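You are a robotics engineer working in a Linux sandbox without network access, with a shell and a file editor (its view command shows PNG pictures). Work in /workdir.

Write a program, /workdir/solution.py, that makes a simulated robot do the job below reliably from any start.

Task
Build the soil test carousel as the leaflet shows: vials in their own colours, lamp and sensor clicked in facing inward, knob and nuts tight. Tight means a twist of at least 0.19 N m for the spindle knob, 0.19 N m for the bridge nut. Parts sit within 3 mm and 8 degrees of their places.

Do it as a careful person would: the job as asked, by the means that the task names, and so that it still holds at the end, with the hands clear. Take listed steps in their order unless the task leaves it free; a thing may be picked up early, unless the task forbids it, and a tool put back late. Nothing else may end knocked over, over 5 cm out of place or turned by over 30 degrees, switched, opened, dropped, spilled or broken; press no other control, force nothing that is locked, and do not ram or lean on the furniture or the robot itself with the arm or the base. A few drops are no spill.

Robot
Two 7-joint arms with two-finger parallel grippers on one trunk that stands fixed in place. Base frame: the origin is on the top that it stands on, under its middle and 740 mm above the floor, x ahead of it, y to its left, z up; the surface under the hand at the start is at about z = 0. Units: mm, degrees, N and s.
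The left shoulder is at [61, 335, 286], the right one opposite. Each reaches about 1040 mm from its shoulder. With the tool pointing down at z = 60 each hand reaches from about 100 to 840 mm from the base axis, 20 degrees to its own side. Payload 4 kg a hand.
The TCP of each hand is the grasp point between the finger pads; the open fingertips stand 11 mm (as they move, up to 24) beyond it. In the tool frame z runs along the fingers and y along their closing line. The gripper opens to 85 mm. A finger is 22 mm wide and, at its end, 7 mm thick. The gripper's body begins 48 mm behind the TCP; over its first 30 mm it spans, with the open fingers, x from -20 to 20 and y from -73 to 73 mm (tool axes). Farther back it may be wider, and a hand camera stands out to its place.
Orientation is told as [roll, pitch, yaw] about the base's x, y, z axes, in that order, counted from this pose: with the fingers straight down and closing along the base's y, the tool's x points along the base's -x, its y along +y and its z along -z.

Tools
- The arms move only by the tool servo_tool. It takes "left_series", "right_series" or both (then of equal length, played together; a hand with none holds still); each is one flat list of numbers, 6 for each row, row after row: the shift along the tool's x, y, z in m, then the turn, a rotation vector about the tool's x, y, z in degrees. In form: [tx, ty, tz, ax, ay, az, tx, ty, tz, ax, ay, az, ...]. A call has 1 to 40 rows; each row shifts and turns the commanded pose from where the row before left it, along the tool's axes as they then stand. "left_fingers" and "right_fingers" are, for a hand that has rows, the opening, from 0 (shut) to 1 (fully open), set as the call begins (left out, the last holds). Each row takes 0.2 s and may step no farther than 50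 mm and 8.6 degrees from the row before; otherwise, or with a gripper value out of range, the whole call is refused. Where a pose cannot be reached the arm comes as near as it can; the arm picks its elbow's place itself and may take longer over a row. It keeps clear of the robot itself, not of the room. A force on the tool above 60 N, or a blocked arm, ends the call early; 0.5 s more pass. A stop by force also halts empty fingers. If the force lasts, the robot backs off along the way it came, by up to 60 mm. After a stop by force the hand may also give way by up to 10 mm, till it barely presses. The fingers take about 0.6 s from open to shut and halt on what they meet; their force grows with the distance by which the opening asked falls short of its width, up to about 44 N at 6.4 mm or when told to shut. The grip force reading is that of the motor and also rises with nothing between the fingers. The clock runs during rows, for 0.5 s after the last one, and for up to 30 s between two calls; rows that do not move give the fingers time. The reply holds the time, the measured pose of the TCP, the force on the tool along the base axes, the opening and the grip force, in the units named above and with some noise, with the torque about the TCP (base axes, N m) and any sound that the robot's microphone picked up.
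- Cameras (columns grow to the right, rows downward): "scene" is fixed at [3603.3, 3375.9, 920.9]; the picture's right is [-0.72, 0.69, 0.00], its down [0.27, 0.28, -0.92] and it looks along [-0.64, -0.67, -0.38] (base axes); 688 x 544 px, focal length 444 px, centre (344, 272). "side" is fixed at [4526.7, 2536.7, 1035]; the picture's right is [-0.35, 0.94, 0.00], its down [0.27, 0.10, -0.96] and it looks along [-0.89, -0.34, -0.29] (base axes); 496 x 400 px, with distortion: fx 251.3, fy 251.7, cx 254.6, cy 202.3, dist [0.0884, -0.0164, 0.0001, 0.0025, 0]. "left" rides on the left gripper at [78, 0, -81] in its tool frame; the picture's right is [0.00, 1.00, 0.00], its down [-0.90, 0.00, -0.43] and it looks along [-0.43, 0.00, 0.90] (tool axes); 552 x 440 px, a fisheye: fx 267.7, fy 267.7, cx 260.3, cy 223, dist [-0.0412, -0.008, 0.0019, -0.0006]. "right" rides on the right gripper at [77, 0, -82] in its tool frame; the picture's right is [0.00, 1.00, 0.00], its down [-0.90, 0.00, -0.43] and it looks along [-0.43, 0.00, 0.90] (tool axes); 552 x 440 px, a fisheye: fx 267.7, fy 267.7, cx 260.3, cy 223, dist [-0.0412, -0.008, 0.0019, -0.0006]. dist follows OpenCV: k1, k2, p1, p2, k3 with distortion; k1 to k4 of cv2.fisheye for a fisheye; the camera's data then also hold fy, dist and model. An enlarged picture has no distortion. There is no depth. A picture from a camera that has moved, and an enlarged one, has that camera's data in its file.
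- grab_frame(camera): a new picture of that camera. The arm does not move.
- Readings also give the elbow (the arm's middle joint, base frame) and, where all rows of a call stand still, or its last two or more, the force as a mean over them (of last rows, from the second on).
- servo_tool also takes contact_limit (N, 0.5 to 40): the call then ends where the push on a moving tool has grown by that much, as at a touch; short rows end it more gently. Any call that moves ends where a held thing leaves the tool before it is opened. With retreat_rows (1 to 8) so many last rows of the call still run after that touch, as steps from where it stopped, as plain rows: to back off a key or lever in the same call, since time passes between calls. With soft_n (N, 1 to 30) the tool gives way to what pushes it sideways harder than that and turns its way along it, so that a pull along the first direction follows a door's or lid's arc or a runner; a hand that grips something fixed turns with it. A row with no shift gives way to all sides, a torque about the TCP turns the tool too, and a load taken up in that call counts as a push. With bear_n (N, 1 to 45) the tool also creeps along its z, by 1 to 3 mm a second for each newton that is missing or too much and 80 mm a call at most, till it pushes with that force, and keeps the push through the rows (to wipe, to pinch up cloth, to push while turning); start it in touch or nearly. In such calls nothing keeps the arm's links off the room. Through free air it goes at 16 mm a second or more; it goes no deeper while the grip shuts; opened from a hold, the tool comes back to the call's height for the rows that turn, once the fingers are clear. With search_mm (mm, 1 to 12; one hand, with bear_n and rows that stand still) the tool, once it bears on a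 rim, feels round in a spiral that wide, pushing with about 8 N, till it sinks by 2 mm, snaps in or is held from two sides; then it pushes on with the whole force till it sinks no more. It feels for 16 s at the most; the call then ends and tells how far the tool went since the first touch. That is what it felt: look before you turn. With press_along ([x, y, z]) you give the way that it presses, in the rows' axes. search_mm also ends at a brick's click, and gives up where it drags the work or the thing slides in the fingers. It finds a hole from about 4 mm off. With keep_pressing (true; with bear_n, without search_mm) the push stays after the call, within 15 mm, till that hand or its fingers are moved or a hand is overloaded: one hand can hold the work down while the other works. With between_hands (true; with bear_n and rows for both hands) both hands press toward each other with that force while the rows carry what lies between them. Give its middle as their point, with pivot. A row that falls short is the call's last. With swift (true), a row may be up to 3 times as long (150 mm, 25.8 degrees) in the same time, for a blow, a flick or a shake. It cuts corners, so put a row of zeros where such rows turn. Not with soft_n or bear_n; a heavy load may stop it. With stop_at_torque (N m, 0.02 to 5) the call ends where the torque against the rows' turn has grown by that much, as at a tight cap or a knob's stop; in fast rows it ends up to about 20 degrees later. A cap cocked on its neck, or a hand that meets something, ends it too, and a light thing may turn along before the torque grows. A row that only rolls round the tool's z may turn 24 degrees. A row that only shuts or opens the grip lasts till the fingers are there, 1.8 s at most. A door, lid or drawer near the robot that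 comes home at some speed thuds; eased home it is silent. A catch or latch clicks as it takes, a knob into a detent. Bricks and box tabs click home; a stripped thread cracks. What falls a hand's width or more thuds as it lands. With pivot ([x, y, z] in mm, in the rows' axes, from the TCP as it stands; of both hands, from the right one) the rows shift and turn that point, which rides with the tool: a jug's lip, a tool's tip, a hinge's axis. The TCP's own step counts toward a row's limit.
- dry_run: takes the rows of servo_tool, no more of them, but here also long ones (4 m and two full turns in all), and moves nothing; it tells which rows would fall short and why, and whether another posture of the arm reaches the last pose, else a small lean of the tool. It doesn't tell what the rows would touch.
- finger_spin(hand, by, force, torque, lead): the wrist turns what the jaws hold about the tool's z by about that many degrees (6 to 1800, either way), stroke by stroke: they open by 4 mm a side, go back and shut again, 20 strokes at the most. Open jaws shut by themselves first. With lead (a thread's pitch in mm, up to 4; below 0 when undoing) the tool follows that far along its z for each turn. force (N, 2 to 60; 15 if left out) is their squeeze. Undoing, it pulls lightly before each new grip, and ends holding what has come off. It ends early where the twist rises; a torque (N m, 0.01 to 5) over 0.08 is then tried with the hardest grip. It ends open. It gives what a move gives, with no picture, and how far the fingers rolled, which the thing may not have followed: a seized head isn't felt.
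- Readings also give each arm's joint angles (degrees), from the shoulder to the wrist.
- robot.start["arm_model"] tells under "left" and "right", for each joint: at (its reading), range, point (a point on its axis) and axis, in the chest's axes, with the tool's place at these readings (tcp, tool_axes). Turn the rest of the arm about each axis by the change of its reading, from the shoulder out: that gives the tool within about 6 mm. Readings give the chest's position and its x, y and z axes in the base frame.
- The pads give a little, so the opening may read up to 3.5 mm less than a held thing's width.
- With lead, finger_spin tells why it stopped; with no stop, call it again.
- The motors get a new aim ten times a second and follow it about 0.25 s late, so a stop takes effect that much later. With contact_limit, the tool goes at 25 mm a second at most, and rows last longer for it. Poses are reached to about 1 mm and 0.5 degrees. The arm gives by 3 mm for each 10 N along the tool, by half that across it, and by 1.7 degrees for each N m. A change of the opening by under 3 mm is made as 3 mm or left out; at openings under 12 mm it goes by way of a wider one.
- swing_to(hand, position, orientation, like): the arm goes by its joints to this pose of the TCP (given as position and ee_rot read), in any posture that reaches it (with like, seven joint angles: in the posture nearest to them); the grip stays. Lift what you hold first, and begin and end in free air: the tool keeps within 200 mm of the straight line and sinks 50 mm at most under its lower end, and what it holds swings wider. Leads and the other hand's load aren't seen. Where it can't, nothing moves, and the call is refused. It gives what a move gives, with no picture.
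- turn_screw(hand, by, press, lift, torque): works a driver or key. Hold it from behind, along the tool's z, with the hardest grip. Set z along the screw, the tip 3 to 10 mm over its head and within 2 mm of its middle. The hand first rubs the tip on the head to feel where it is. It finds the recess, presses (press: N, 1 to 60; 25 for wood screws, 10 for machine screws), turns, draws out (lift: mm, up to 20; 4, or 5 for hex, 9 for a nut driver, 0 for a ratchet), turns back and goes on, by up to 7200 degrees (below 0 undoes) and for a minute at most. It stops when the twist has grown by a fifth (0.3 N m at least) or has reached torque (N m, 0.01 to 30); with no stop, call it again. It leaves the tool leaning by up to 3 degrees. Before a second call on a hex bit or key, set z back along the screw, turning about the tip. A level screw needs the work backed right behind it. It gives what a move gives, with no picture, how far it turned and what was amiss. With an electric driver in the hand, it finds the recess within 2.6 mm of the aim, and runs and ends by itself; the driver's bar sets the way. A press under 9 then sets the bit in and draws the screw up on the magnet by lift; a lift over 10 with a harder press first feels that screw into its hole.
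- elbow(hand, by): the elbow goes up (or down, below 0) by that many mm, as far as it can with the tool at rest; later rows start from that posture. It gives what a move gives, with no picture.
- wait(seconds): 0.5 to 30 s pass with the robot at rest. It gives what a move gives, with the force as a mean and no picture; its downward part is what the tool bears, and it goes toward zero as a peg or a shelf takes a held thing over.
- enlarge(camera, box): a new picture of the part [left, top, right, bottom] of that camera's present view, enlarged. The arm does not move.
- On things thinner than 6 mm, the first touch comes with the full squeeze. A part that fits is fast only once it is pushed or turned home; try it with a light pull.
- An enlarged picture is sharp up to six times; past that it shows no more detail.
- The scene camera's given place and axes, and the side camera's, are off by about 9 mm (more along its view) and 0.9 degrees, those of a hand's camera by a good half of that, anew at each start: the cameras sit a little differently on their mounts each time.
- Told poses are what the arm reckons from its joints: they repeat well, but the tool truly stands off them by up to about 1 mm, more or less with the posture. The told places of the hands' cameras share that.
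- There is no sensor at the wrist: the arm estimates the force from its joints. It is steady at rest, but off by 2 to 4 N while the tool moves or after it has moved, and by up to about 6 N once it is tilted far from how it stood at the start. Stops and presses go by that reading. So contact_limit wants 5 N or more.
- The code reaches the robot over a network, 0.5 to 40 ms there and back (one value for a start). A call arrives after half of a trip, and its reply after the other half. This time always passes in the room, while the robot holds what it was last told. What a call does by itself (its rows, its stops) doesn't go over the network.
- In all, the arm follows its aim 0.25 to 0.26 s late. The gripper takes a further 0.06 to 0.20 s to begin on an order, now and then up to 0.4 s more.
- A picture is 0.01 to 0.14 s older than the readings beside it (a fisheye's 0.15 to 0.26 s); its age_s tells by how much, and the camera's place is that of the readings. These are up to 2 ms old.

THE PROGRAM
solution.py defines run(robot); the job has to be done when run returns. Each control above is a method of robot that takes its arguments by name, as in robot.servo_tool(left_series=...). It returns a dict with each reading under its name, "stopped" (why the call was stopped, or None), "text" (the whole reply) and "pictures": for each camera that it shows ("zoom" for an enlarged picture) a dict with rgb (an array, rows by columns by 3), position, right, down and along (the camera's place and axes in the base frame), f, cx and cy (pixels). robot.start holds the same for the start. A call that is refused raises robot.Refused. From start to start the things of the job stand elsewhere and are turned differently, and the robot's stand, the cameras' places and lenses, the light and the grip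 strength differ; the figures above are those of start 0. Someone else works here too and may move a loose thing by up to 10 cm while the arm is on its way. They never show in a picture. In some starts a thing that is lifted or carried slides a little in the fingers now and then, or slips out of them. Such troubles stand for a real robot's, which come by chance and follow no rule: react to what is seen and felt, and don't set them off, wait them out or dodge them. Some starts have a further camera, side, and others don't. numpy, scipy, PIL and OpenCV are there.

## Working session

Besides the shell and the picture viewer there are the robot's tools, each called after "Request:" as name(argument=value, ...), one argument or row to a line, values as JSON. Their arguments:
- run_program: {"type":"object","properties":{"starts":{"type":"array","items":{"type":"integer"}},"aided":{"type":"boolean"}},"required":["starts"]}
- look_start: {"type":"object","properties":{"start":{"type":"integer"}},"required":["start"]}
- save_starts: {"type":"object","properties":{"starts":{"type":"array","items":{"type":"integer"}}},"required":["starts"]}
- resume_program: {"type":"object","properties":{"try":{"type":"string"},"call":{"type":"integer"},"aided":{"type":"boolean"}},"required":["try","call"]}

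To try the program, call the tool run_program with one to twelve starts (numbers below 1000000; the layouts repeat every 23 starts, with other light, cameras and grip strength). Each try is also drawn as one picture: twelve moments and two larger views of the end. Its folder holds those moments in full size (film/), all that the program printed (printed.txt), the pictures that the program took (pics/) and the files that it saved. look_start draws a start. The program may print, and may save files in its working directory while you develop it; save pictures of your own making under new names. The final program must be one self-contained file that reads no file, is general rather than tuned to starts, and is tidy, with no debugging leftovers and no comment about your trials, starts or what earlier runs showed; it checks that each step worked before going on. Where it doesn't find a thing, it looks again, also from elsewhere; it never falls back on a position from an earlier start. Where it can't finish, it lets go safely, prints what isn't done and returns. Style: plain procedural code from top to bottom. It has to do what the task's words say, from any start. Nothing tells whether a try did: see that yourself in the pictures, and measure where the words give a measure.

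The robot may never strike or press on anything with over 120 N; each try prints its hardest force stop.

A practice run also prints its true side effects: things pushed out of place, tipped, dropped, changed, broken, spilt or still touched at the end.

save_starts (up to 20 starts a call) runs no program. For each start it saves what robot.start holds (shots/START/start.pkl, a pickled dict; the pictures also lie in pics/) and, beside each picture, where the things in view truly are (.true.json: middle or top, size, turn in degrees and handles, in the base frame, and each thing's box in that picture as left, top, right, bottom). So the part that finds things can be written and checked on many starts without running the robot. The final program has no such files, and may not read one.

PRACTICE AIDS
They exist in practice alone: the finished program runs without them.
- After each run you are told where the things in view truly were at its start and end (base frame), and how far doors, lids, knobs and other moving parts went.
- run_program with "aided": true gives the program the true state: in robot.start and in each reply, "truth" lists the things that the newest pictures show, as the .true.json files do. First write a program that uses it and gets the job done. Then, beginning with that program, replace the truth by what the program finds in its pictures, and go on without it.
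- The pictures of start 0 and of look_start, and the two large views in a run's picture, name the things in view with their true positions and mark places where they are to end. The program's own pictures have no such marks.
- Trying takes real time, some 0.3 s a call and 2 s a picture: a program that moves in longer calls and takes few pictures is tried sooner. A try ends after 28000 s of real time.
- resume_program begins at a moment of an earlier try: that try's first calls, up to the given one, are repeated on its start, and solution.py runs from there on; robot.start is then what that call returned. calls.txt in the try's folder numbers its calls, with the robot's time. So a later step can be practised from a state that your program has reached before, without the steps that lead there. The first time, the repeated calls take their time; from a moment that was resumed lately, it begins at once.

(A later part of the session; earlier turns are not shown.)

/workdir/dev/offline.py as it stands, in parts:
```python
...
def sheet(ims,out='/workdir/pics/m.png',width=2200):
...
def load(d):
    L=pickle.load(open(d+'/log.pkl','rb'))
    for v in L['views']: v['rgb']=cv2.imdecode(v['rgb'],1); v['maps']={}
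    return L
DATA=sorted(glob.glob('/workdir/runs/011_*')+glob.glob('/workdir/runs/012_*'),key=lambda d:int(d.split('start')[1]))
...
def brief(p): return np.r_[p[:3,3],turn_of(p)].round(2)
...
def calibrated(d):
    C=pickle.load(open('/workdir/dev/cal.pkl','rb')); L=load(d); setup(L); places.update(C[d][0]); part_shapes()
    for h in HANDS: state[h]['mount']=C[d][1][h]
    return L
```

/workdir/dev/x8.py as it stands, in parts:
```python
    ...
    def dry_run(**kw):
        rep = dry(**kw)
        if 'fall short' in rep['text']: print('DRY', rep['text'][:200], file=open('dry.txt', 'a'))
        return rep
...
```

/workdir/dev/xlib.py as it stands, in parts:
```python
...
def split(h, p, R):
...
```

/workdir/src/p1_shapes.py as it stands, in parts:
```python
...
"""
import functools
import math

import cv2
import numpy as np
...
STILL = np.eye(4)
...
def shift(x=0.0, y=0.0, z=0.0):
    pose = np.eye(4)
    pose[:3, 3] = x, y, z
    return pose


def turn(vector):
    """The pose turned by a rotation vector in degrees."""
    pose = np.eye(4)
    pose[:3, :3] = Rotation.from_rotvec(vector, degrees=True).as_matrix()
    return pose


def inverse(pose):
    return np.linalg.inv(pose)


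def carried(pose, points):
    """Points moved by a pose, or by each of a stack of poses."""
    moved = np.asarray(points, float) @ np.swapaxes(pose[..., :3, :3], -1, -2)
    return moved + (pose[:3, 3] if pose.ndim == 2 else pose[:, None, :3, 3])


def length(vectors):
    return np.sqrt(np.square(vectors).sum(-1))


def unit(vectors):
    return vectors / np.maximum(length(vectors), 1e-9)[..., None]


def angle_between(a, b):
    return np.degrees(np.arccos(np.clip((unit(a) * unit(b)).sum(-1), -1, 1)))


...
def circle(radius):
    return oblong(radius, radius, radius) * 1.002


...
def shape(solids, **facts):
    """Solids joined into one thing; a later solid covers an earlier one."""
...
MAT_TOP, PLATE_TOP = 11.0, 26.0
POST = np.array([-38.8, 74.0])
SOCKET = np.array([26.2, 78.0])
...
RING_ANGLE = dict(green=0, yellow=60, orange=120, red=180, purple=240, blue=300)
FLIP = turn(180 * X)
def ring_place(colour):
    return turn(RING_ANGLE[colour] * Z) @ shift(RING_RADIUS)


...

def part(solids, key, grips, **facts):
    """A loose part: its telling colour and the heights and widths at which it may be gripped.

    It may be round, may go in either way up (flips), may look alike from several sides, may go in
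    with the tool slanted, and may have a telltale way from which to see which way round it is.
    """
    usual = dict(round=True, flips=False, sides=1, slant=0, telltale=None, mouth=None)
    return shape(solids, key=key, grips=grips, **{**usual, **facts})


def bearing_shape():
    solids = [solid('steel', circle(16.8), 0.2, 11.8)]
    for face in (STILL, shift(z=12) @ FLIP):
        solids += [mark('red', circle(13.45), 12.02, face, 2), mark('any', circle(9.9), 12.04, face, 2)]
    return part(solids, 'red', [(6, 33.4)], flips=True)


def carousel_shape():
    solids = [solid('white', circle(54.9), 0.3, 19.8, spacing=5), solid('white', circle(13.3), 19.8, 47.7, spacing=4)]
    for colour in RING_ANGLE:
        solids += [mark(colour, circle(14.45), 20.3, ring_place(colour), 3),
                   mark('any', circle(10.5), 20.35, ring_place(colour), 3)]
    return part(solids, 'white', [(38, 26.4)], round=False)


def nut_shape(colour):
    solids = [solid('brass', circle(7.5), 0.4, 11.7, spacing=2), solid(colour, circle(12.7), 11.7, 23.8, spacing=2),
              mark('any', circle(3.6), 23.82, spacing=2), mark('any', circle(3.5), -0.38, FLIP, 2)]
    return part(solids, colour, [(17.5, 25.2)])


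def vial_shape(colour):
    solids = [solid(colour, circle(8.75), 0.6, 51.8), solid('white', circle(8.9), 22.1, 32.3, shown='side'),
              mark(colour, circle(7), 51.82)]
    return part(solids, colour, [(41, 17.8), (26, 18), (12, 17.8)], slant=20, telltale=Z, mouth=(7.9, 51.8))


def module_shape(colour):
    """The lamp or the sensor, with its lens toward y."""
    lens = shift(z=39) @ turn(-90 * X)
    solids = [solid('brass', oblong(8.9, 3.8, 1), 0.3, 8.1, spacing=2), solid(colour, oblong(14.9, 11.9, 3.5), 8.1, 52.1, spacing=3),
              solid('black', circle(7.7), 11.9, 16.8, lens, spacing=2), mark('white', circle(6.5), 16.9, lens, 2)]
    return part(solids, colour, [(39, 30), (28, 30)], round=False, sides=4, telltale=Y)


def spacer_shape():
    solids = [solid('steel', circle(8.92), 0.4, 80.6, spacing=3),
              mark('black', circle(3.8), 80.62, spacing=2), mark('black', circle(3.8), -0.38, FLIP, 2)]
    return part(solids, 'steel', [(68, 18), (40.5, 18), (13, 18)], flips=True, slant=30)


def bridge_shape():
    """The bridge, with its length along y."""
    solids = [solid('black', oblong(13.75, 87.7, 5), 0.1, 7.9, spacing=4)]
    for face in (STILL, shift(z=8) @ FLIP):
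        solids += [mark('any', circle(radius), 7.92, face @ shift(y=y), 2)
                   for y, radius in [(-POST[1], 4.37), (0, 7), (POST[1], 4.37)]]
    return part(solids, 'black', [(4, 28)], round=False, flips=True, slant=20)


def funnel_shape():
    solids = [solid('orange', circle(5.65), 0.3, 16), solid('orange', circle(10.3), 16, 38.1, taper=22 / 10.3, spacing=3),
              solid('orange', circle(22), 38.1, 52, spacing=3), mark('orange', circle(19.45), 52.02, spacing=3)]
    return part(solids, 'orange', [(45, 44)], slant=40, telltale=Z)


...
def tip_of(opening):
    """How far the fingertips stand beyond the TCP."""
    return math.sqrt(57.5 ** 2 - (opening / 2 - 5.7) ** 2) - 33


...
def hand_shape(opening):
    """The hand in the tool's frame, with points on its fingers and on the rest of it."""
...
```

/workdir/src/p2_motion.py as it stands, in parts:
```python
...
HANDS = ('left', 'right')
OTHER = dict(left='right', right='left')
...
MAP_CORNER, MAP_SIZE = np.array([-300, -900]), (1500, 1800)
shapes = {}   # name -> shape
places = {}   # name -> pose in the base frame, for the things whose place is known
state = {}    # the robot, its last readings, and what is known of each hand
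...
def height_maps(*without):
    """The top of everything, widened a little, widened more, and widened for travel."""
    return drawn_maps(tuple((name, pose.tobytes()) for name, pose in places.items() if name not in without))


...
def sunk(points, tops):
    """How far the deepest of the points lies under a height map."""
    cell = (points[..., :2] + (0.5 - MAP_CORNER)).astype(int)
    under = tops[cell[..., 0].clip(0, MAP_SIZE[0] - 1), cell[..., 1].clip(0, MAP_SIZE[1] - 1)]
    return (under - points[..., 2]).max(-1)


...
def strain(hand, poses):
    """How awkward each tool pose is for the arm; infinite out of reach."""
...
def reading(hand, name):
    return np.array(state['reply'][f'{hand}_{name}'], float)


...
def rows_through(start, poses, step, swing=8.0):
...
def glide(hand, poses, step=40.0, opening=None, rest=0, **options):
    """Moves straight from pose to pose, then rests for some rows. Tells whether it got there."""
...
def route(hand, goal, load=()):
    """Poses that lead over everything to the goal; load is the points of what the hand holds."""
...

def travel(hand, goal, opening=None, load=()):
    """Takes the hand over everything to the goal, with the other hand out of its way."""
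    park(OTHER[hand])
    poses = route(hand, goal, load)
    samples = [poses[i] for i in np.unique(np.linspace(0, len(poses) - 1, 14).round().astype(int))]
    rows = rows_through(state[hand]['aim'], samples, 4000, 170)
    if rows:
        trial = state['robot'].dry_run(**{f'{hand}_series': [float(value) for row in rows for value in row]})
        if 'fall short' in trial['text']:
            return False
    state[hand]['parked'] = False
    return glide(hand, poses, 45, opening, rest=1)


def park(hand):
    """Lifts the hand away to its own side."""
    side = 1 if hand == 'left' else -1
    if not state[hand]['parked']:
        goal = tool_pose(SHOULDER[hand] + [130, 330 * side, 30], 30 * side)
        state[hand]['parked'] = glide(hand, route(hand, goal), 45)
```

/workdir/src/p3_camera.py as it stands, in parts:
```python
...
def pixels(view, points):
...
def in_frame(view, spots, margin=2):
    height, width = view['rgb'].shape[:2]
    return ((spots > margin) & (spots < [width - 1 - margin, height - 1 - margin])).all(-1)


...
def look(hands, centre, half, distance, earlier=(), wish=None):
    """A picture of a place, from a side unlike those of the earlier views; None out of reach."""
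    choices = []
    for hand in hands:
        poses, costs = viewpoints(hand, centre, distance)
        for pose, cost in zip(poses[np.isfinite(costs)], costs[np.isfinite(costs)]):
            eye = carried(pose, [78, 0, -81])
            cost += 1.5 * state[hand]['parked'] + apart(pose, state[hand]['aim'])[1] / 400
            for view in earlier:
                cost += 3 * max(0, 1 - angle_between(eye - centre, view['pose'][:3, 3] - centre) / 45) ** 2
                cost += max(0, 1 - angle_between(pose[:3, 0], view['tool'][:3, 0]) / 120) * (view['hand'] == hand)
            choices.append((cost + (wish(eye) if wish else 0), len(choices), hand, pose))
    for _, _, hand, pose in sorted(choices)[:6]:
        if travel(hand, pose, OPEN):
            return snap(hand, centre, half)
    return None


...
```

```bash
cd /workdir; python - <<'E'
import re
s=open('src/p1_shapes.py').read()
s=s.replace("import functools\nimport math\n","import functools\nimport itertools\nimport math\n")
old=s[s.index("def part(solids"):s.index("def bearing_shape")]
new='''def grip(low, high, width, ways=(0,), y=0.0):
    """A stretch of a part by which it may be held; the ways to close on it count from its y."""
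    return low, high, width, ways, y


def part(solids, key, grips, **facts):
    """A loose part, with its telling colour and its grips.

    It may be round, go in either way up (flips) or look alike from several sides. It goes in with the
    tool slanted by slant at most, under a push of so many newtons, or is screwed on. The telltale is
    the way from which to see which way round it is.
    """
    usual = dict(round=True, flips=False, sides=1, slant=12, push=10, screw=False, telltale=Z, mouth=None)
    return shape(solids, key=key, grips=grips, width=max(entry[2] for entry in grips), **{**usual, **facts})


'''
s=s.replace(old,new)
s=s.replace("[(6, 33.4)], flips=True)","[grip(0, 12, 33.4)], flips=True, slant=8, push=45)")
s=s.replace("[(38, 26.4)], round=False)","[grip(20, 48, 26.4, range(0, 360, 30))], round=False, slant=8, push=30)")
s=s.replace("[(17.5, 25.2)])","[grip(12, 24, 25.2)], slant=3, screw=True)")
s=s.replace("[(41, 17.8), (26, 18), (12, 17.8)], slant=20, telltale=Z, mouth","[grip(0, 52, 17.8)], slant=22, mouth")
s=s.replace("    return part(solids, colour, [(39, 30), (28, 30)], round=False, sides=4, telltale=Y)","    grips = [grip(8, 52, 30, (90, 270)), grip(32, 46, 28.8, (0, 180), 2.45)]\n    return part(solids, colour, grips, round=False, sides=4, push=45, telltale=Y)")
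s=s.replace("[(68, 18), (40.5, 18), (13, 18)], flips=True, slant=30)","[grip(0, 81, 18)], flips=True, slant=22)")
s=s.replace("    return part(solids, 'black', [(4, 28)], round=False, flips=True, slant=20)","    grips = [grip(0, 8, 28, (90, 270), y) for y in (-28, 0, 28)]\n    return part(solids, 'black', grips, round=False, flips=True, slant=22)")
s=s.replace("[(45, 44)], slant=40, telltale=Z)","[grip(38, 52, 44)], slant=32)")
open('src/p1_shapes.py','w').write(s)

s=open('src/p2_motion.py').read()
old=s[s.index("def travel("):s.index("def park(")]
new='''def travel(hand, goal, opening=None, load=(), onward=()):
    """Takes the hand over everything to the goal, if it can also go onward from there."""
    park(OTHER[hand])
    poses = route(hand, goal, load)
    samples = [poses[i] for i in np.unique(np.linspace(0, len(poses) - 1, 14).round().astype(int))]
    rows = rows_through(state[hand]['aim'], [*samples, *onward], 4000, 170)
    if rows:
        trial = state['robot'].dry_run(**{f'{hand}_series': [float(value) for row in rows for value in row]})
        if 'fall short' in trial['text']:
            return False
    state[hand]['parked'] = False
    if opening is not None and opening > reading(hand, 'width') + 3:
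        glide(hand, poses[:1], 45)
    return glide(hand, poses, 45, opening, rest=1)


'''
s=s.replace(old,new)
open('src/p2_motion.py','w').write(s)
s=open('src/p3_camera.py').read()
s=s.replace("cost += 1.5 * state[hand]['parked']","cost += 0.7 * state[hand]['parked']")
open('src/p3_camera.py','w').write(s)
E
cat > src/p6_plan.py <<'E'


# ---------------------------------------------------------------- choosing a grasp and a goal

VIALS = [f'{colour} vial' for colour in RING_ANGLE]
STEPS = [['bearing'], ['carousel'], ['knob'], VIALS, ['lamp', 'sensor'], ['spacer 1', 'spacer 2'],
         ['bridge'], ['nut 1', 'nut 2'], ['funnel']]
SEATS = {  # what a part goes on, and its pose there
    'bearing': ('plate', shift(z=PLATE_TOP)), 'carousel': ('plate', shift(z=38)), 'knob': ('plate', shift(z=86)),
    **{f'{colour} vial': ('carousel', ring_place(colour) @ shift(z=3)) for colour in RING_ANGLE},
    'lamp': ('plate', shift(*SOCKET * [1, -1], PLATE_TOP)), 'sensor': ('plate', shift(*SOCKET, PLATE_TOP) @ turn(180 * Z)),
    'spacer 1': ('plate', shift(*POST * [1, -1], PLATE_TOP)), 'spacer 2': ('plate', shift(*POST, PLATE_TOP)),
    'bridge': ('plate', shift(POST[0], 0, 107)),
    'nut 1': ('plate', shift(*POST * [1, -1], 115)), 'nut 2': ('plate', shift(*POST, 115)),
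    'funnel': ('bridge', shift(z=-8))}
SLANTS = [0] + [sign * slant for slant in (10, 20, 30, 38, 45, 52, 60, 75, 90, 105, 120, 135) for sign in (1, -1)]

built = {'plate'}   # the plate and the parts that sit on it


def seat_of(name):
    base, pose = SEATS[name]
    return (places[base] if base in built else seat_of(base)) @ pose


def alikes(form, pose, flips=True):
    """The poses in which a part is as good as in the given one."""
    if form['round']:
        lowest = pose[2, :2]
        pose = pose @ turn(math.degrees(math.atan2(lowest[1], lowest[0])) * Z)
    centre = shift(*form['centre'])
    spins = range(0, 360, 15) if form['round'] else (0, 180) if form['flips'] else (0,)
    return np.array([pose @ centre @ flip @ turn(spin * Z) @ inverse(centre)
                     for flip in ([STILL, FLIP] if flips and form['flips'] else [STILL]) for spin in spins])


@functools.cache
def grasps_of(name):
    """Tool poses in a part's frame that hold it, and what each costs in firmness."""
    form, poses, costs = shapes[name], [], []
    bodies = [piece['planes'] for piece in form['solids'] if piece['shown'] == 'all']
    for low, high, width, ways, y in form['grips']:
        hand, tip = hand_shape(round(width + 2)), tip_of(width)
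        points = np.vstack([hand['fingers'][::2], hand['body'][hand['body'][:, 2] > -70]])
        line = np.array([[0, y, z] for z in np.arange(low + 0.5, high)])
        for way, slant in itertools.product(ways, SLANTS):
            axes = turn(way * Z) @ turn(slant * Y) @ FLIP
            for height, depth in itertools.product(np.arange(high - 6, low, -12), (10, 7, 4, 1, -2)):
                pose = shift(0, y, height) @ axes @ shift(z=depth - tip)
                x, _, z = carried(inverse(pose), line).T
                touch = line[(np.abs(x) < 10) & (z < tip - 1) & (z > tip - 37)]
                if len(touch) >= 4 and all(
                        (carried(pose, points) @ planes[:, :3].T - planes[:, 3]).max(1).min() > 0 for planes in bodies):
                    poses.append(pose)
                    costs.append(5 / len(touch) + length(touch.mean(0) - form['centre']) / 100)
    return np.array(poses), np.array(costs)


def backed_off(poses, distance):
    """Tool poses moved as nearly upward as they can go without moving along the closing line."""
    closing, moved = poses[..., :3, 1], poses.copy()
    moved[..., :3, 3] += distance * unit(Z - closing * closing[..., 2:])
    return moved


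def burden(hand, poses, opening, rise, maps):
    """How awkward and crowded each tool pose is, with the way up from it; infinite where the hand has no room."""
    costs = np.maximum(strain(hand, poses), strain(hand, shift(z=rise) @ poses))
    costs[np.abs(poses[:, 2, 1]) > 0.6] = np.inf
    for barred in state[hand]['barred']:
        costs[(length(poses[:, :3, 3] - barred[:3, 3]) < 50) & ((poses[:, :3, :3] * barred[:3, :3]).sum((1, 2)) > 2.85)] = np.inf
    form = hand_shape(opening)
    for points, tops, margin, distance, penalty in [
            (form['fingers'], maps[0], 1.5, 0, np.inf), (form['body'], maps[1], 4, 0, np.inf),
            (form['fingers'], maps[0], 1.5, 25, np.inf), (form['fingers'], maps[1], 1.5, 0, 0.6),
            (form['body'][::4], maps[2], 4, 0, 0.3)]:
        alive = np.flatnonzero(np.isfinite(costs))
        for some in np.array_split(alive, len(alive) // 200 + 1):
            costs[some[sunk(carried(backed_off(poses[some], distance), points), tops) > -margin]] += penalty
    return costs


def picks(hand, name, maps):
    """For each grasp, the cheapest way to take a part where it lies: cost, tool pose and opening."""
    form, (grasps, firmness) = shapes[name], grasps_of(name)
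    poses = alikes(form, places[name])[:, None] @ grasps
    openings = np.array([round(form['width'] + margin) for margin in (15, 8)])
    costs = np.array([burden(hand, poses.reshape(-1, 4, 4), opening, 60, maps) + extra
                      for opening, extra in zip(openings, (0, 0.7))]).reshape(-1, len(grasps))
    which, twin = np.divmod(costs.argmin(0), len(poses))
    return costs.min(0) + firmness + 0.3 * state[hand]['parked'], poses[twin, np.arange(len(grasps))], openings[which]


def release_opening(form):
    return round(form['width'] + 7)


def clear_height(name, pose):
    """How far a part has to rise from a pose to be over what is there."""
    form = shapes[name]
    return max(0.0, sunk(carried(pose, np.vstack([form['skin'][:, 0], form['corners']])), height_maps(name)[0]))


def suits_seat(form, grasps):
    """Which grasps are upright enough, and for a screw also central enough, to seat a part with."""
    central = length(carried(grasps, [[0, 0, 15]])[:, 0, :2]) < 1.5
    return (angle_between(grasps[:, :3, 2], -Z) < form['slant']) & (central | (not form['screw']))


def cheapest(hand, name, grasps, costs, goals, extras, rise, maps):
    """The cheapest pair of a grasp and a goal for a hand: its cost, the grasp's number and the goal."""
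    usable = np.flatnonzero(np.isfinite(costs))
    poses = (goals @ grasps[usable, None]).reshape(-1, 4, 4)
    given = (costs[usable, None] + extras).ravel()
    least = given + strain(hand, poses)
    order = np.argsort(least)[:min(6000, np.isfinite(least).sum())]
    best = (np.inf, None, None)
    for some in np.array_split(order, len(order) // 200 + 1):
        if not len(some) or least[some[0]] > best[0] - 0.2:
            break
        totals = given[some] + burden(hand, poses[some], release_opening(shapes[name]), rise, maps)
        if totals.min() < best[0]:
            grasp, goal = divmod(some[totals.argmin()], len(goals))
            best = (totals.min(), usable[grasp], goals[goal])
    return best


def free_spots(radius, maps):
    """Places on the mat with room for a part, well apart, and a cost for little room."""
    spots = carried(places['board'], [[x, y, MAT_TOP] for x in range(-130, 160, 10) for y in range(-340, 341, 10)])
    rooms = cv2.distanceTransform(np.uint8(np.abs(maps[0] - MAT_TOP) < 0.5), cv2.DIST_L2, 5)
    rooms = rooms[tuple((spots[:, :2] - MAP_CORNER).astype(int).T)] - radius
    chosen, costs = [], []
    while rooms.max() > 8 and len(chosen) < 14:
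        chosen.append(spots[rooms.argmax()])
        costs.append(max(0, 1 - rooms.max() / 35))
        rooms[length(spots - chosen[-1]) < 70] = 0
    return chosen, np.array(costs)


def resting_goals(name, upright, maps):
    """Poses in which a part may be set down, and what it will cost to go on from each."""
    form, (grasps, firmness) = shapes[name], grasps_of(name)
    turns = [turn(yaw * Z) for yaw in range(0, 360, 15)] if upright else [
        turn(yaw * Z) @ turn(90 * way) for yaw in range(0, 360, 30) for way in (X, Y, -X, -Y)]
    turns = np.array(turns) @ shift(*-form['centre'])
    corners = carried(turns, form['corners'])
    turns[:, 2, 3] -= corners[..., 2].min(1)
    spots, costs = free_spots(length(corners[..., :2]).max(), maps)
    goals = np.array([shift(*spot) @ turns for spot in spots]).reshape(-1, 4, 4)
    onward = np.full(len(goals), np.inf)
    for hand in HANDS:
        if upright:
            suited, seat = suits_seat(form, grasps), seat_of(name)
            poses = (alikes(form, seat, False)[:, None] @ grasps[suited]).reshape(-1, 4, 4)
            then = burden(hand, poses, release_opening(form), clear_height(name, seat) + 15, maps)
            then = then.reshape(-1, suited.sum()).min(0) + firmness[suited]
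        else:
            suited = np.abs(angle_between(grasps[:, :3, 2], -Z) - 45) < 1
            then = firmness[suited] + 4
        for k in np.argsort(then)[:24]:
            poses = goals @ grasps[suited][k]
            onward = np.minimum(onward, strain(hand, shift(z=40) @ poses) + then[k] + 9 * np.abs(poses[:, 2, 1]))
    onward = onward.reshape(len(spots), len(turns))
    if upright and form['round']:
        onward[:] = onward.min(1, keepdims=True)
    return goals, (onward + costs[:, None]).ravel() + 2.5


def best_goal(name, grasps, costs, maps, to_seat):
    """Where a part should go next, given each hand's costs of the grasps; None where it can go nowhere."""
    form, best = shapes[name], dict(cost=np.inf)
    for kind, least in [('seat', 0), ('upright', 3.5), ('lying', 9)][not to_seat:]:
        if best['cost'] < least:
            break
        if kind == 'seat':
            goals, rise = alikes(form, seat_of(name), False), clear_height(name, seat_of(name)) + 15
            extras, unfit = np.zeros(len(goals)), np.where(suits_seat(form, grasps), 0, np.inf)
        else:
            (goals, extras), rise, unfit = resting_goals(name, kind == 'upright', maps), 20, 0
        for hand in costs:
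            cost, number, goal = cheapest(hand, name, grasps, costs[hand] + unfit, goals, extras, rise, maps)
            if cost < best['cost']:
                best = dict(cost=cost, kind=kind, hand=hand, number=number, goal=goal, rise=rise)
    return best if np.isfinite(best['cost']) else None


def best_move(name, to_seat=True, without=()):
    """How to take a part and where to bring it, as if some things were not there; None where there is no way."""
    maps, grasps = height_maps(name, *without), grasps_of(name)[0]
    ways = {hand: picks(hand, name, maps) for hand in HANDS}
    move = best_goal(name, grasps, {hand: ways[hand][0] for hand in HANDS}, maps, to_seat)
    if move:
        _, tool, opening = (column[move['number']] for column in ways[move['hand']])
        move.update(name=name, grasp=grasps[move['number']], tool=tool, opening=int(opening))
    return move
E
cat > dev/u2.py <<'E'
exec(open('/workdir/dev/offline.py').read())
def lean(p): return round(float(angle_between(p[:3,2],-Z)))
for d in [d for d in DATA if d.split('start')[1] in sys.argv[1:]]:
    s=int(d.split('start')[1]); L=calibrated(d); del L
    places.update(pickle.load(open(f'dev/survey{s}.pkl','rb')))
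    for n,r in pickle.load(open(f'dev/close{s}.pkl','rb')).items(): places[n]=r[1]
    for a in ('nut','spacer'):
        if carried(inverse(places['board']),places[a+' 1'][:3,3])[1]>carried(inverse(places['board']),places[a+' 2'][:3,3])[1]: places[a+' 1'],places[a+' 2']=places[a+' 2'],places[a+' 1']
    built.clear(); built.add('plate')
    for h in HANDS: state[h].update(barred=[],parked=False)
    t0=time.time(); out=[]
    for step in STEPS:
        for n in step:
            o=n.split()[0][:4]+':'
            for k in range(4):
                m=best_move(n)
                if m is None: o+=' NONE'; break
                o+=f" {m['hand'][0]}{m['kind'][0].upper()}{lean(m['tool'])}/{lean(m['goal']@m['grasp'])}{'n' if m['opening']<shapes[n]['width']+10 else ''}({m['cost']:.1f})"
                places[n]=m['goal']
                if m['kind']=='seat': break
            places[n]=seat_of(n); built.add(n); out.append(o)
    print(s,round(time.time()-t0),' | '.join(out),flush=True)
E
OMP_NUM_THREADS=1 timeout 500 python dev/u2.py 0 1
```

```text
0 21 bear: lS0/0(1.2) | caro: lS0/0(0.6) | knob: lS0/0(0.5) | gree: lS0/0(0.6) | yell: rS0/0(0.6) | oran: rS0/0(0.6) | red: lS0/0(0.9) | purp: rS10/10(0.9) | blue: lS10/10(0.7) | lamp: lL17/15(8.6) rU38/52(7.1) lS10/10(1.3) | sens: NONE | spac: lS20/20(1.0) | spac: rS0/0(0.5) | brid: rS0/0(0.9) | nut: lU20/20(3.8) lS0/0(0.5) | nut: rU10/10(3.6) rS0/0(0.5) | funn: lS0/0(0.5)
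1 23 bear: rL23/45(10.3) rL0/0(8.3) rL0/0(8.3) rL0/0(8.3) | caro: rS0/0(0.4) | knob: rS0/0(0.8) | gree: rS10/10(0.8) | yell: rS0/0(0.6) | oran: rS0/0(0.6) | red: lS10/10(0.7) | purp: rS0/0(0.6) | blue: rS10/10(0.7) | lamp: rU46/45(5.8) rS10/10(1.3) | sens: lU40/38(5.4) rS0/0(1.1) | spac: rS0/0(0.5) | spac: rS0/0(0.5) | brid: rS0/0(0.9) | nut: rS0/0(0.5) | nut: lS0/0(1.2) | funn: rS0/0(0.5)
```

```bash
cd /workdir; cat > dev/u3.py <<'E'
exec(open('/workdir/dev/offline.py').read())
def lean(p): return round(float(angle_between(p[:3,2],-Z)))
def world(s):
    d=[d for d in DATA if d.split('start')[1]==str(s)][0]; L=calibrated(d); del L
    places.update(pickle.load(open(f'dev/survey{s}.pkl','rb')))
    for n,r in pickle.load(open(f'dev/close{s}.pkl','rb')).items(): places[n]=r[1]
    for a in ('nut','spacer'):
        if carried(inverse(places['board']),places[a+' 1'][:3,3])[1]>carried(inverse(places['board']),places[a+' 2'][:3,3])[1]: places[a+' 1'],places[a+' 2']=places[a+' 2'],places[a+' 1']
    built.clear(); built.add('plate')
    for h in HANDS: state[h].update(barred=[],parked=False)
def why(hand,poses,opening,maps):
    f=hand_shape(opening); st=strain(hand,poses); ok=np.isfinite(st)&(abs(poses[:,2,1])<.6); p=poses[ok]
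    a=np.array([sunk(carried(q,f['fingers']),maps[0]) for q in p]); b=np.array([sunk(carried(q,f['body']),maps[1]) for q in p])
    print(hand,len(poses),ok.sum(),'fingers ok',(a<-1.5).sum(),'body ok',(b<-4).sum(),'both',((a<-1.5)&(b<-4)).sum())
    return p,a,b
if __name__=='__main__':
    world(1); n='bearing'; g,c=grasps_of(n); f=shapes[n]; maps=height_maps(n)
    s=suits_seat(f,g); print(len(g),s.sum(), clear_height(n,seat_of(n)))
    p,a,b=why('right',(alikes(f,seat_of(n),False)[:,None]@g[s]).reshape(-1,4,4),40,maps)
    print(np.c_[p[:,2,3],a,b][:8].round(1))
    for h in HANDS:
        c,t,o=picks(h,n,maps); print(h,[(lean(g[i]),round(g[i][2,3],1),lean(t[i]),round(c[i],1)) for i in np.flatnonzero(np.isfinite(c))][:30])
    print(brief(places[n]))
    world(0); n='sensor'; g,c=grasps_of(n); f=shapes[n]
    for k in VIALS: del places[k]
    maps=height_maps(n); print(brief(places[n]),places[n][:3,2])
    for h in HANDS: p,a,b=why(h,(alikes(f,places[n])[:,None]@g).reshape(-1,4,4),38,maps)
E
OMP_NUM_THREADS=1 timeout 500 python dev/u3.py
```

```text
100 4 69.04000463840552
right 96 88 fingers ok 44 body ok 22 both 22
[[45.4  3.   2.6]
 [48.4 -0.  -0.4]
 [51.4 -3.  -3.4]
 [54.4 -6.  -6.4]
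 [45.4  3.   2.6]
 [48.4 -0.  -0.4]
 [51.4 -3.  -3.4]
 [54.4 -6.  -6.4]]
left []
right [(30, np.float64(25.4), 15, np.float64(2.0)), (30, np.float64(17.6), 8, np.float64(1.0)), (30, np.float64(20.2), 8, np.float64(1.0)), (30, np.float64(22.8), 8, np.float64(1.2)), (30, np.float64(25.4), 10, np.float64(0.9)), (38, np.float64(23.7), 21, np.float64(1.7)), (38, np.float64(19.0), 16, np.float64(1.1)), (38, np.float64(21.3), 16, np.float64(1.2)), (38, np.float64(23.7), 21, np.float64(1.1)), (45, np.float64(17.6), 23, np.float64(1.3)), (45, np.float64(19.7), 23, np.float64(1.4)), (45, np.float64(21.9), 23, np.float64(1.7)), (52, np.float64(16.1), 30, np.float64(2.3)), (52, np.float64(18.0), 30, np.float64(2.3)), (52, np.float64(19.8), 30, np.float64(2.7)), (60, np.float64(15.7), 38, np.float64(4.1)), (60, np.float64(17.2), 38, np.float64(3.9)), (120, np.float64(-3.7), 38, np.float64(4.1)), (120, np.float64(-5.2), 38, np.float64(3.9)), (135, np.float64(-5.6), 23, np.float64(1.3)), (135, np.float64(-7.7), 23, np.float64(1.4)), (135, np.float64(-9.9), 23, np.float64(1.7))]
[ 771.   -296.98    5.89  -19.57   15.87  -99.76]
[127.39 284.7   15.77  97.27  45.98 -97.67] [-0.6397801  -0.76855727  0.00106922]
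left 1094 12 fingers ok 10 body ok 0 both 0
right 1094 70 fingers ok 52 body ok 0 both 0
```

```bash
cd /workdir; cat > dev/u4.py <<'E'
exec(open('/workdir/dev/u3.py').read().split("if __name__")[0])
ims=[]
for s,tags in [(0,('colour sensor','orange vial')),(10,('colour sensor','blue vial'))]:
    d=[d for d in DATA if d.split('start')[1]==str(s)][0]; L=calibrated(d)
    V=[v for v in L['views'] if v['tag']=='survey' and v['hand']=='left' or v['tag']=='survey' and in_frame(v,pixels(v,np.array([100,280,10.])))]
    V=[v for v in V if in_frame(v,pixels(v,np.array([100,280,10.])))][:2]
    for v in V+[v for v in L['views'] if v['tag']==tags[0]][:1]:
        im=v['rgb'].copy()
        for z in (0,40,100,200):
            for u in pixels(v,np.c_[circle(47)+[60,330],np.full(len(circle(47)),z)]):
                if np.all(abs(u)<2000): cv2.circle(im,tuple(int(a) for a in u),1,(255,0,255),-1)
        ims.append(im)
sheet(ims,width=1700)
E
OMP_NUM_THREADS=1 timeout 500 python dev/u4.py
```

```text
(no output)
```

View /workdir/pics/m.png

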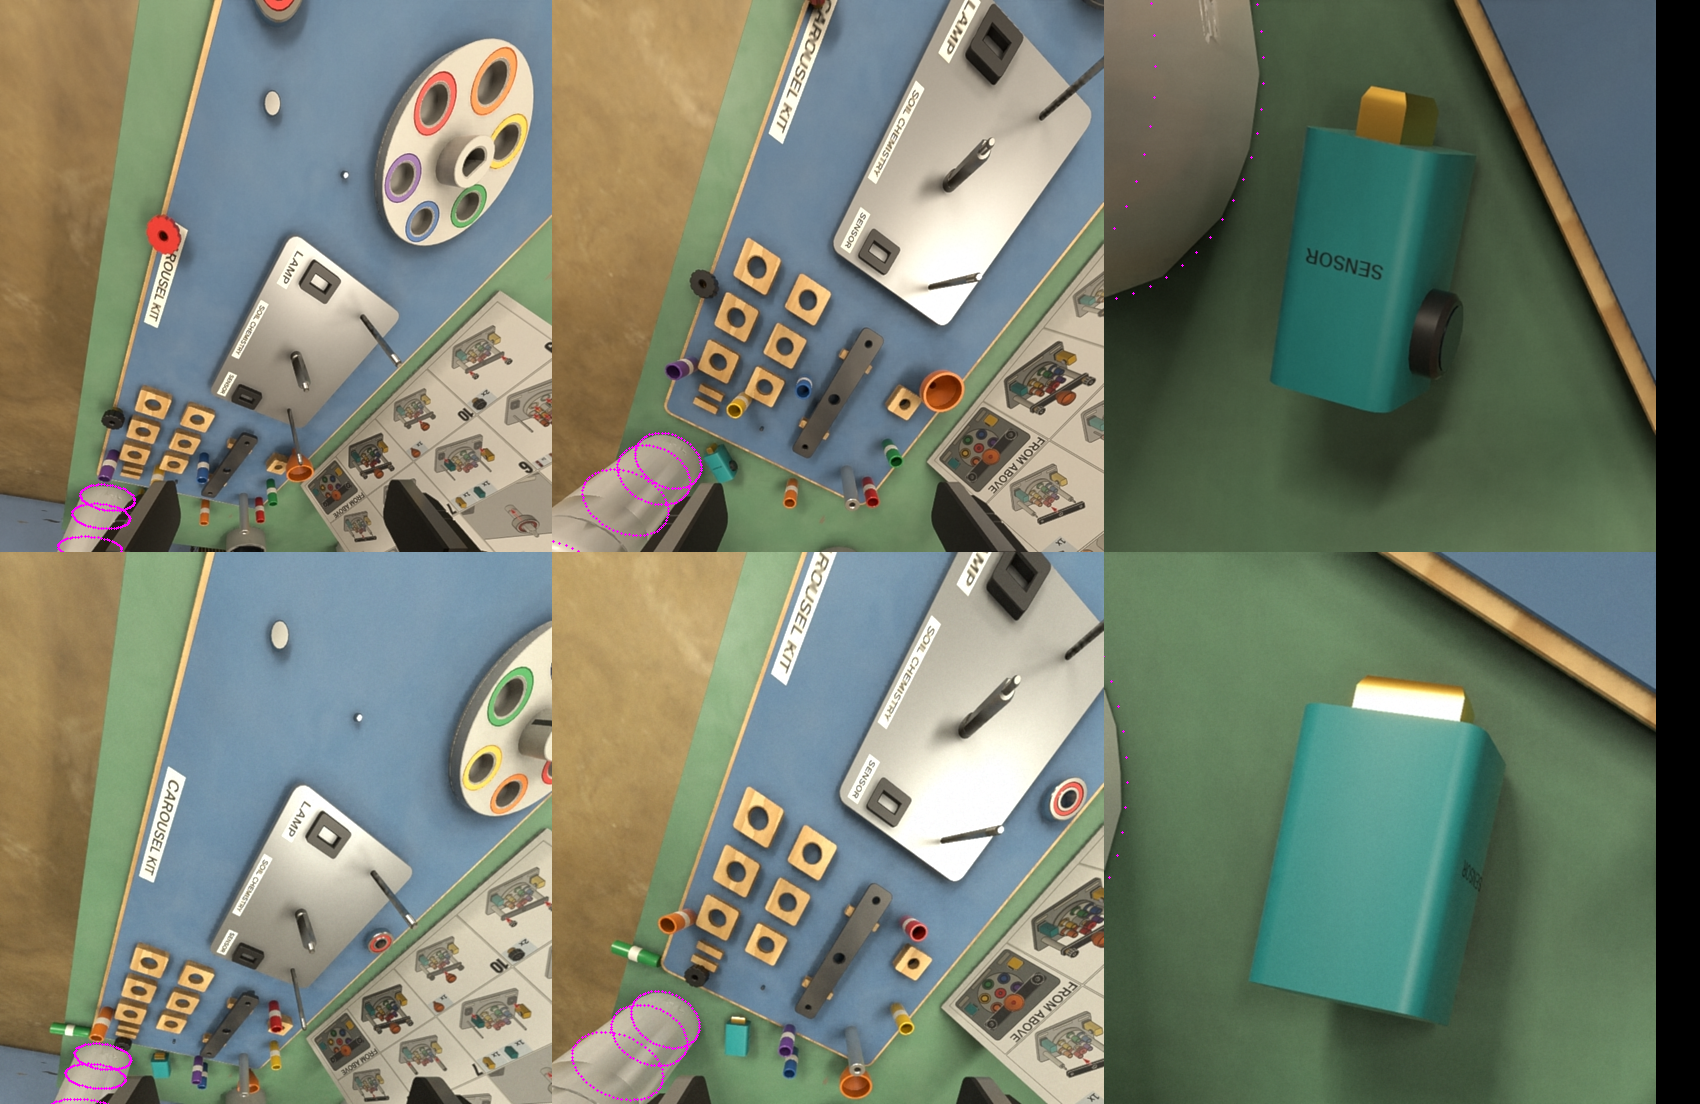

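```bash
cd /workdir; python - <<'E'
s=open('src/p1_shapes.py').read()
old=s[s.index("def grip("):s.index("def part(")]
s=s.replace(old,'''def grip(low, high, width, ways=(0,), frame=STILL):
    """A stretch of the frame's z axis by which a part may be held; the ways to close on it count from y."""
    return low, high, width, ways, frame


def end_grips(size, half):
    """Grips from end to end, for a part that lies where the hand has no room across it."""
    return [grip(-half, half, size, (0, 180), shift(z=size / 2) @ turn(angle * X)) for angle in (-90, 90)]


''')
s=s.replace("grips=grips, width=max(entry[2] for entry in grips), **","grips=grips, **")
s=s.replace("[grip(0, 52, 17.8)], slant=22","[grip(0, 52, 17.8), end_grips(52, 7)[0]], slant=22")
s=s.replace("grip(32, 46, 28.8, (0, 180), 2.45)]","grip(32, 46, 28.8, (0, 180), shift(y=2.45)), *end_grips(52, 3)]")
s=s.replace("(90, 270), y) for y","(90, 270), shift(y=y)) for y")
open('src/p1_shapes.py','w').write(s)

s=open('src/p6_plan.py').read()
old=s[s.index("@functools.cache\ndef grasps_of"):s.index("def backed_off")]
s=s.replace(old,'''@functools.cache
def grasps_of(name):
    """Tool poses in a part's frame that hold it, the widths held, and what each costs in firmness."""
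    form, grasps = shapes[name], []
    bodies = [piece['planes'] for piece in form['solids'] if piece['shown'] == 'all']
    for low, high, width, ways, frame in form['grips']:
        hand, tip = hand_shape(round(width + 2)), tip_of(width)
        points = np.vstack([hand['fingers'][::2], hand['body'][hand['body'][:, 2] > -70]])
        line = carried(frame, np.arange(low + 0.5, high)[:, None] * Z)
        heights = np.arange(max(high - 6, (low + high) / 2), low, -12)
        for way, slant in itertools.product(ways, SLANTS):
            axes = turn(way * Z) @ turn(slant * Y) @ FLIP
            for height, depth in itertools.product(heights, (10, 7, 4, 1, -2)):
                pose = frame @ shift(z=height) @ axes @ shift(z=depth - tip)
                x, _, z = carried(inverse(pose), line).T
                touch = line[(np.abs(x) < 10) & (z < tip - 1) & (z > tip - 37)]
                if len(touch) >= 4 and all(
                        (carried(pose, points) @ planes[:, :3].T - planes[:, 3]).max(1).min() > 0 for planes in bodies):
                    endwise = abs(frame[2, 1])
                    grasps.append((pose, round(width), 5 / len(touch) + length(touch.mean(0) - form['centre']) / 100 + endwise))
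    return [np.array(column) for column in zip(*grasps)]


''')
old=s[s.index("def burden"):s.index("def clear_height")]
s=s.replace(old,'''def burden(hand, poses, openings, rise, maps):
    """How awkward and crowded each tool pose is, with the way up from it; infinite where the hand has no room."""
    costs = np.maximum(strain(hand, poses), strain(hand, shift(z=rise) @ poses))
    costs[np.abs(poses[:, 2, 1]) > 0.6] = np.inf
    for barred in state[hand]['barred']:
        alike = (poses[:, :3, :3] * barred[:3, :3]).sum((1, 2)) > 2.95
        costs[alike & (length(poses[:, :3, 3] - barred[:3, 3]) < 50)] = np.inf
    for opening in np.unique(openings):
        form = hand_shape(int(opening))
        for points, tops, margin, distance, penalty in [
                (form['fingers'], maps[0], 1.5, 0, np.inf), (form['body'], maps[1], 2.5, 0, np.inf),
                (form['fingers'], maps[0], 1.5, 25, np.inf), (form['fingers'], maps[1], 1.5, 0, 0.6),
                (form['body'][::4], maps[2], 2.5, 0, 0.3)]:
            alive = np.flatnonzero(np.isfinite(costs) & (openings == opening))
            for some in np.array_split(alive, len(alive) // 200 + 1):
                costs[some[sunk(carried(backed_off(poses[some], distance), points), tops) > -margin]] += penalty
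    return costs


def picks(hand, name, maps):
    """For each grasp, the cheapest way to take a part where it lies: cost, tool pose and opening."""
    grasps, widths, firmness = grasps_of(name)
    poses = alikes(shapes[name], places[name])[:, None] @ grasps
    costs = np.array([burden(hand, poses.reshape(-1, 4, 4), np.tile(widths + play, len(poses)), 60, maps) + extra
                      for play, extra in [(WIDE, 0), (NARROW, 0.7)]]).reshape(-1, len(grasps))
    narrow, twin = np.divmod(costs.argmin(0), len(poses))
    return (costs.min(0) + firmness + 0.3 * state[hand]['parked'], poses[twin, np.arange(len(grasps))],
            widths + np.where(narrow, NARROW, WIDE))


''')
s=s.replace("built = {'plate'} ","WIDE, NARROW = 15, 8   # how much wider than a part the fingers open\n\nbuilt = {'plate'} ")
s=s.replace("def cheapest(hand, name, grasps, costs, goals,","def cheapest(hand, grasps, widths, costs, goals,")
s=s.replace("burden(hand, poses[some], release_opening(shapes[name]), rise, maps)","burden(hand, poses[some], widths[usable[some // len(goals)]] + NARROW, rise, maps)")
s=s.replace("form, (grasps, firmness) = shapes[name], grasps_of(name)\n    turns","form, (grasps, widths, firmness) = shapes[name], grasps_of(name)\n    turns")
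s=s.replace("then = burden(hand, poses, release_opening(form), clear_height(name, seat) + 15, maps)","then = burden(hand, poses, np.resize(widths[suited] + NARROW, len(poses)), clear_height(name, seat) + 15, maps)")
s=s.replace("def best_goal(name, grasps, costs,","def best_goal(name, grasps, widths, costs,").replace("cheapest(hand, name, grasps, costs[hand]","cheapest(hand, grasps, widths, costs[hand]")
s=s.replace("maps, grasps = height_maps(name, *without), grasps_of(name)[0]","maps, (grasps, widths, _) = height_maps(name, *without), grasps_of(name)")
s=s.replace("best_goal(name, grasps, {hand","best_goal(name, grasps, widths, {hand")
s=s.replace("grasp=grasps[move['number']], tool=tool,","grasp=grasps[move['number']], width=int(widths[move['number']]), tool=tool,")
open('src/p6_plan.py','w').write(s)
E
sed -i "s/shapes\[n\]\['width'\]+10/m['width']+10/" dev/u2.py
(OMP_NUM_THREADS=1 timeout 550 python dev/u2.py 0 1 2 3 4 5 7 > /tmp/a.txt 2>&1 &) ; OMP_NUM_THREADS=1 timeout 550 python dev/u2.py 8 10 12 13 14 19 20; sleep 5; cat /tmp/a.txt
```

```text
8 23 bear: lS0/0(0.9) | caro: rS0/0(0.4) | knob: rS0/0(0.5) | gree: lS10/10(0.5) | yell: rS10/10(0.7) | oran: lS0/0(0.6) | red: rS0/0(0.6) | purp: rS0/0(0.9) | blue: lS10/10(0.7) | lamp: rL30/60(13.3) lU45/45(5.7) rS10/10(1.0) | sens: lL38/52(11.6) lU45/45(6.1) rS10/10(1.0) | spac: rS0/0(0.5) | spac: rS0/0(0.5) | brid: rS0/0(0.9) | nut: rS0/0(0.8) | nut: rS0/0(0.6) | funn: lS0/0(0.5)
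10 19 bear: rS0/0(1.1) | caro: lS0/0(0.8) | knob: lU10/10(3.7) lS0/0(0.5) | gree: lU44/45(5.7) lS0/0(0.6) | yell: lS0/0(0.6) | oran: rS10/10(0.7) | red: lS0/0(0.6) | purp: rS0/0(0.9) | blue: rS10/10(1.0) | lamp: lL31/30(10.8) lU52/38(6.1) lS10/10(1.0) | sens: rU40/38(5.8) lS10/10(1.0) | spac: lS20/20(1.0) | spac: rS0/0(0.5) | brid: rS0/0(0.9) | nut: lU30/30(4.3) lS0/0(0.7) | nut: rS0/0(0.8) | funn: rS10/10(0.6)
12 19 bear: rS0/0(0.9) | caro: rS0/0(0.4) | knob: rS0/0(0.5) | gree: rS0/0(0.9) | yell: lS0/0(0.6) | oran: lS0/0(0.6) | red: lS0/0(0.6) | purp: lS10/10(0.8) | blue: rS10/10(0.9) | lamp: rL1/0(8.0) rU38/52(6.2) rS0/0(1.1) | sens: lU39/38(5.6) rS10/10(1.3) | spac: rS0/0(0.5) | spac: rS0/0(0.5) | brid: lS0/0(0.9) | nut: rS0/0(0.5) | nut: lS0/0(0.5) | funn: lS0/0(0.5)
13 15 bear: lS0/0(0.9) | caro: lS0/0(0.3) | knob: lS0/0(0.5) | gree: lS20/20(0.8) | yell: NONE | oran: lS0/0(0.6) | red: rS0/0(0.6) | purp: lS10/10(0.7) | blue: rS10/10(2.4) | lamp: lU46/45(6.3) lS0/0(1.2) | sens: rL12/0(10.6) lL0/0(8.3) lU45/45(5.8) lS10/10(1.0) | spac: lS20/20(1.0) | spac: rS0/0(0.5) | brid: rS0/0(0.9) | nut: lU20/20(4.1) lS0/0(0.5) | nut: rS0/0(1.2) | funn: rS43/30(2.4)
14 18 bear: rS0/0(0.9) | caro: rS0/0(0.4) | knob: rS0/0(1.0) | gree: lS20/20(1.5) | yell: rS10/10(0.7) | oran: lS9/10(0.7) | red: rS0/0(0.6) | purp: rS10/10(0.7) | blue: rS10/10(0.8) | lamp: rU30/60(7.5) rS10/10(1.0) | sens: rL21/15(9.0) rU38/52(6.1) rS10/10(1.0) | spac: rS0/0(0.5) | spac: rS0/0(0.5) | brid: rS0/0(0.9) | nut: rS0/0(0.5) | nut: lS0/0(0.6) | funn: rS10/10(0.6)
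19 18 bear: rS0/0(0.9) | caro: rS0/0(0.4) | knob: rS0/0(0.5) | gree: lS10/10(0.8) | yell: lS0/0(0.6) | oran: rS10/10(0.7) | red: lS0/0(0.6) | purp: rS0/0(0.6) | blue: rS10/10(0.7) | lamp: rU45/45(5.8) rS0/0(1.1) | sens: lL44/45(11.8) rU45/45(6.0) rS10/10(1.0) | spac: rS0/0(0.5) | spac: lS0/0(0.5) | brid: lS0/0(0.9) | nut: NONE | nut: lS0/0(0.5) | funn: lS10/10(0.6)
20 17 bear: lS29/0(1.3) | caro: lS0/0(0.5) | knob: lS0/0(0.5) | gree: rS10/10(1.4) | yell: lS0/0(0.6) | oran: rS0/0(0.7) | red: rS10/10(0.7) | purp: lS0/0(0.6) | blue: lS10/10(0.7) | lamp: lL15/15(8.6) rU38/52(7.1) lS10/10(1.3) | sens: lU33/45(6.1) lS10/10(1.1) | spac: lS20/20(0.9) | spac: rS0/0(0.5) | brid: rS0/0(0.9) | nut: lS0/0(0.5) | nut: rU5/10(3.8) rS0/0(0.5) | funn: rS39/30(1.7)
0 21 bear: lS0/0(0.9) | caro: lS0/0(0.6) | knob: lS0/0(0.5) | gree: lS0/0(0.6) | yell: rS0/0(0.6) | oran: rS0/0(0.6) | red: lS0/0(0.9) | purp: rS10/10(0.9) | blue: lS10/10(0.7) | lamp: lL17/15(8.6) rU38/52(7.2) lS0/0(1.4) | sens: NONE | spac: lS20/20(0.9) | spac: rS0/0(0.5) | brid: rS0/0(0.9) | nut: lU20/20(3.8) lS0/0(0.5) | nut: rU10/10(3.6) rS0/0(0.5) | funn: lS0/0(0.5)
1 21 bear: rL23/45(10.2) rL0/0(8.3) rL0/0(8.3) rL0/0(8.3) | caro: rS0/0(0.4) | knob: rS0/0(0.8) | gree: rS10/10(0.8) | yell: rS0/0(0.6) | oran: rS0/0(0.6) | red: lS10/10(0.7) | purp: rS0/0(0.6) | blue: rS10/10(0.7) | lamp: rU46/45(5.8) rS10/10(1.3) | sens: lU48/30(5.5) rS10/10(1.2) | spac: rS0/0(0.5) | spac: rS0/0(0.5) | brid: rS0/0(0.9) | nut: rS0/0(0.5) | nut: lS0/0(1.2) | funn: rS0/0(0.5)
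2 19 bear: lS0/0(0.9) | caro: lS0/0(0.9) | knob: lS0/0(0.5) | gree: lS0/0(0.6) | yell: lU44/45(5.5) lS0/0(0.6) | oran: lS0/0(0.6) | red: rS0/0(0.6) | purp: rS10/10(0.8) | blue: lS10/10(0.7) | lamp: lL1/0(8.4) lU38/52(6.0) lS10/10(1.0) | sens: rU48/60(7.3) lS10/10(1.0) | spac: lS20/20(1.0) | spac: rS0/0(0.5) | brid: rS0/0(0.9) | nut: lS0/0(0.5) | nut: rS0/0(0.8) | funn: lU14/60(5.8) lS0/0(0.5)
3 19 bear: lS23/0(1.1) | caro: rS0/0(0.4) | knob: rS0/0(0.8) | gree: lS0/0(0.6) | yell: rS0/0(0.9) | oran: lS0/0(0.6) | red: rS0/0(0.6) | purp: rS10/10(0.7) | blue: rS10/10(0.7) | lamp: rL15/15(8.9) lU45/45(5.8) rS10/10(1.0) | sens: lL29/60(12.7) rU45/45(5.8) rS10/10(1.2) | spac: rS0/0(0.5) | spac: rS0/0(0.5) | brid: rS0/0(0.9) | nut: rU10/10(3.6) rS0/0(0.5) | nut: lS0/0(0.5) | funn: lS0/0(0.5)
4 19 bear: lU20/20(4.9) rS0/0(0.9) | caro: rS0/0(1.1) | knob: rS0/0(0.9) | gree: lS10/10(0.8) | yell: rS0/0(0.6) | oran: lS0/0(0.6) | red: lS10/10(0.7) | purp: rS0/0(0.6) | blue: rS20/20(1.1) | lamp: rL1/0(8.0) rU38/52(6.6) rS10/10(1.0) | sens: lS29/0(1.3) | spac: rS0/0(0.5) | spac: lS0/0(0.5) | brid: rS0/0(0.9) | nut: rS0/0(0.5) | nut: lS0/0(0.5) | funn: lS0/0(0.5)
5 22 bear: lU11/20(4.7) rS0/0(0.9) | caro: lS0/0(0.4) | knob: rS0/0(0.8) | gree: lS0/0(0.6) | yell: lL1/0(8.1) rU38/52(5.9) lS0/0(0.6) | oran: lU37/52(5.5) rS0/0(0.6) | red: rS10/10(0.7) | purp: lS0/0(0.6) | blue: rS10/10(0.7) | lamp: rL1/0(8.0) rU30/60(6.0) rS10/10(1.3) | sens: lU32/52(6.3) rS10/10(1.0) | spac: rS0/0(0.5) | spac: lS0/0(0.5) | brid: lS0/0(0.9) | nut: rS0/0(0.5) | nut: lS0/0(0.5) | funn: lS0/0(0.5)
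```

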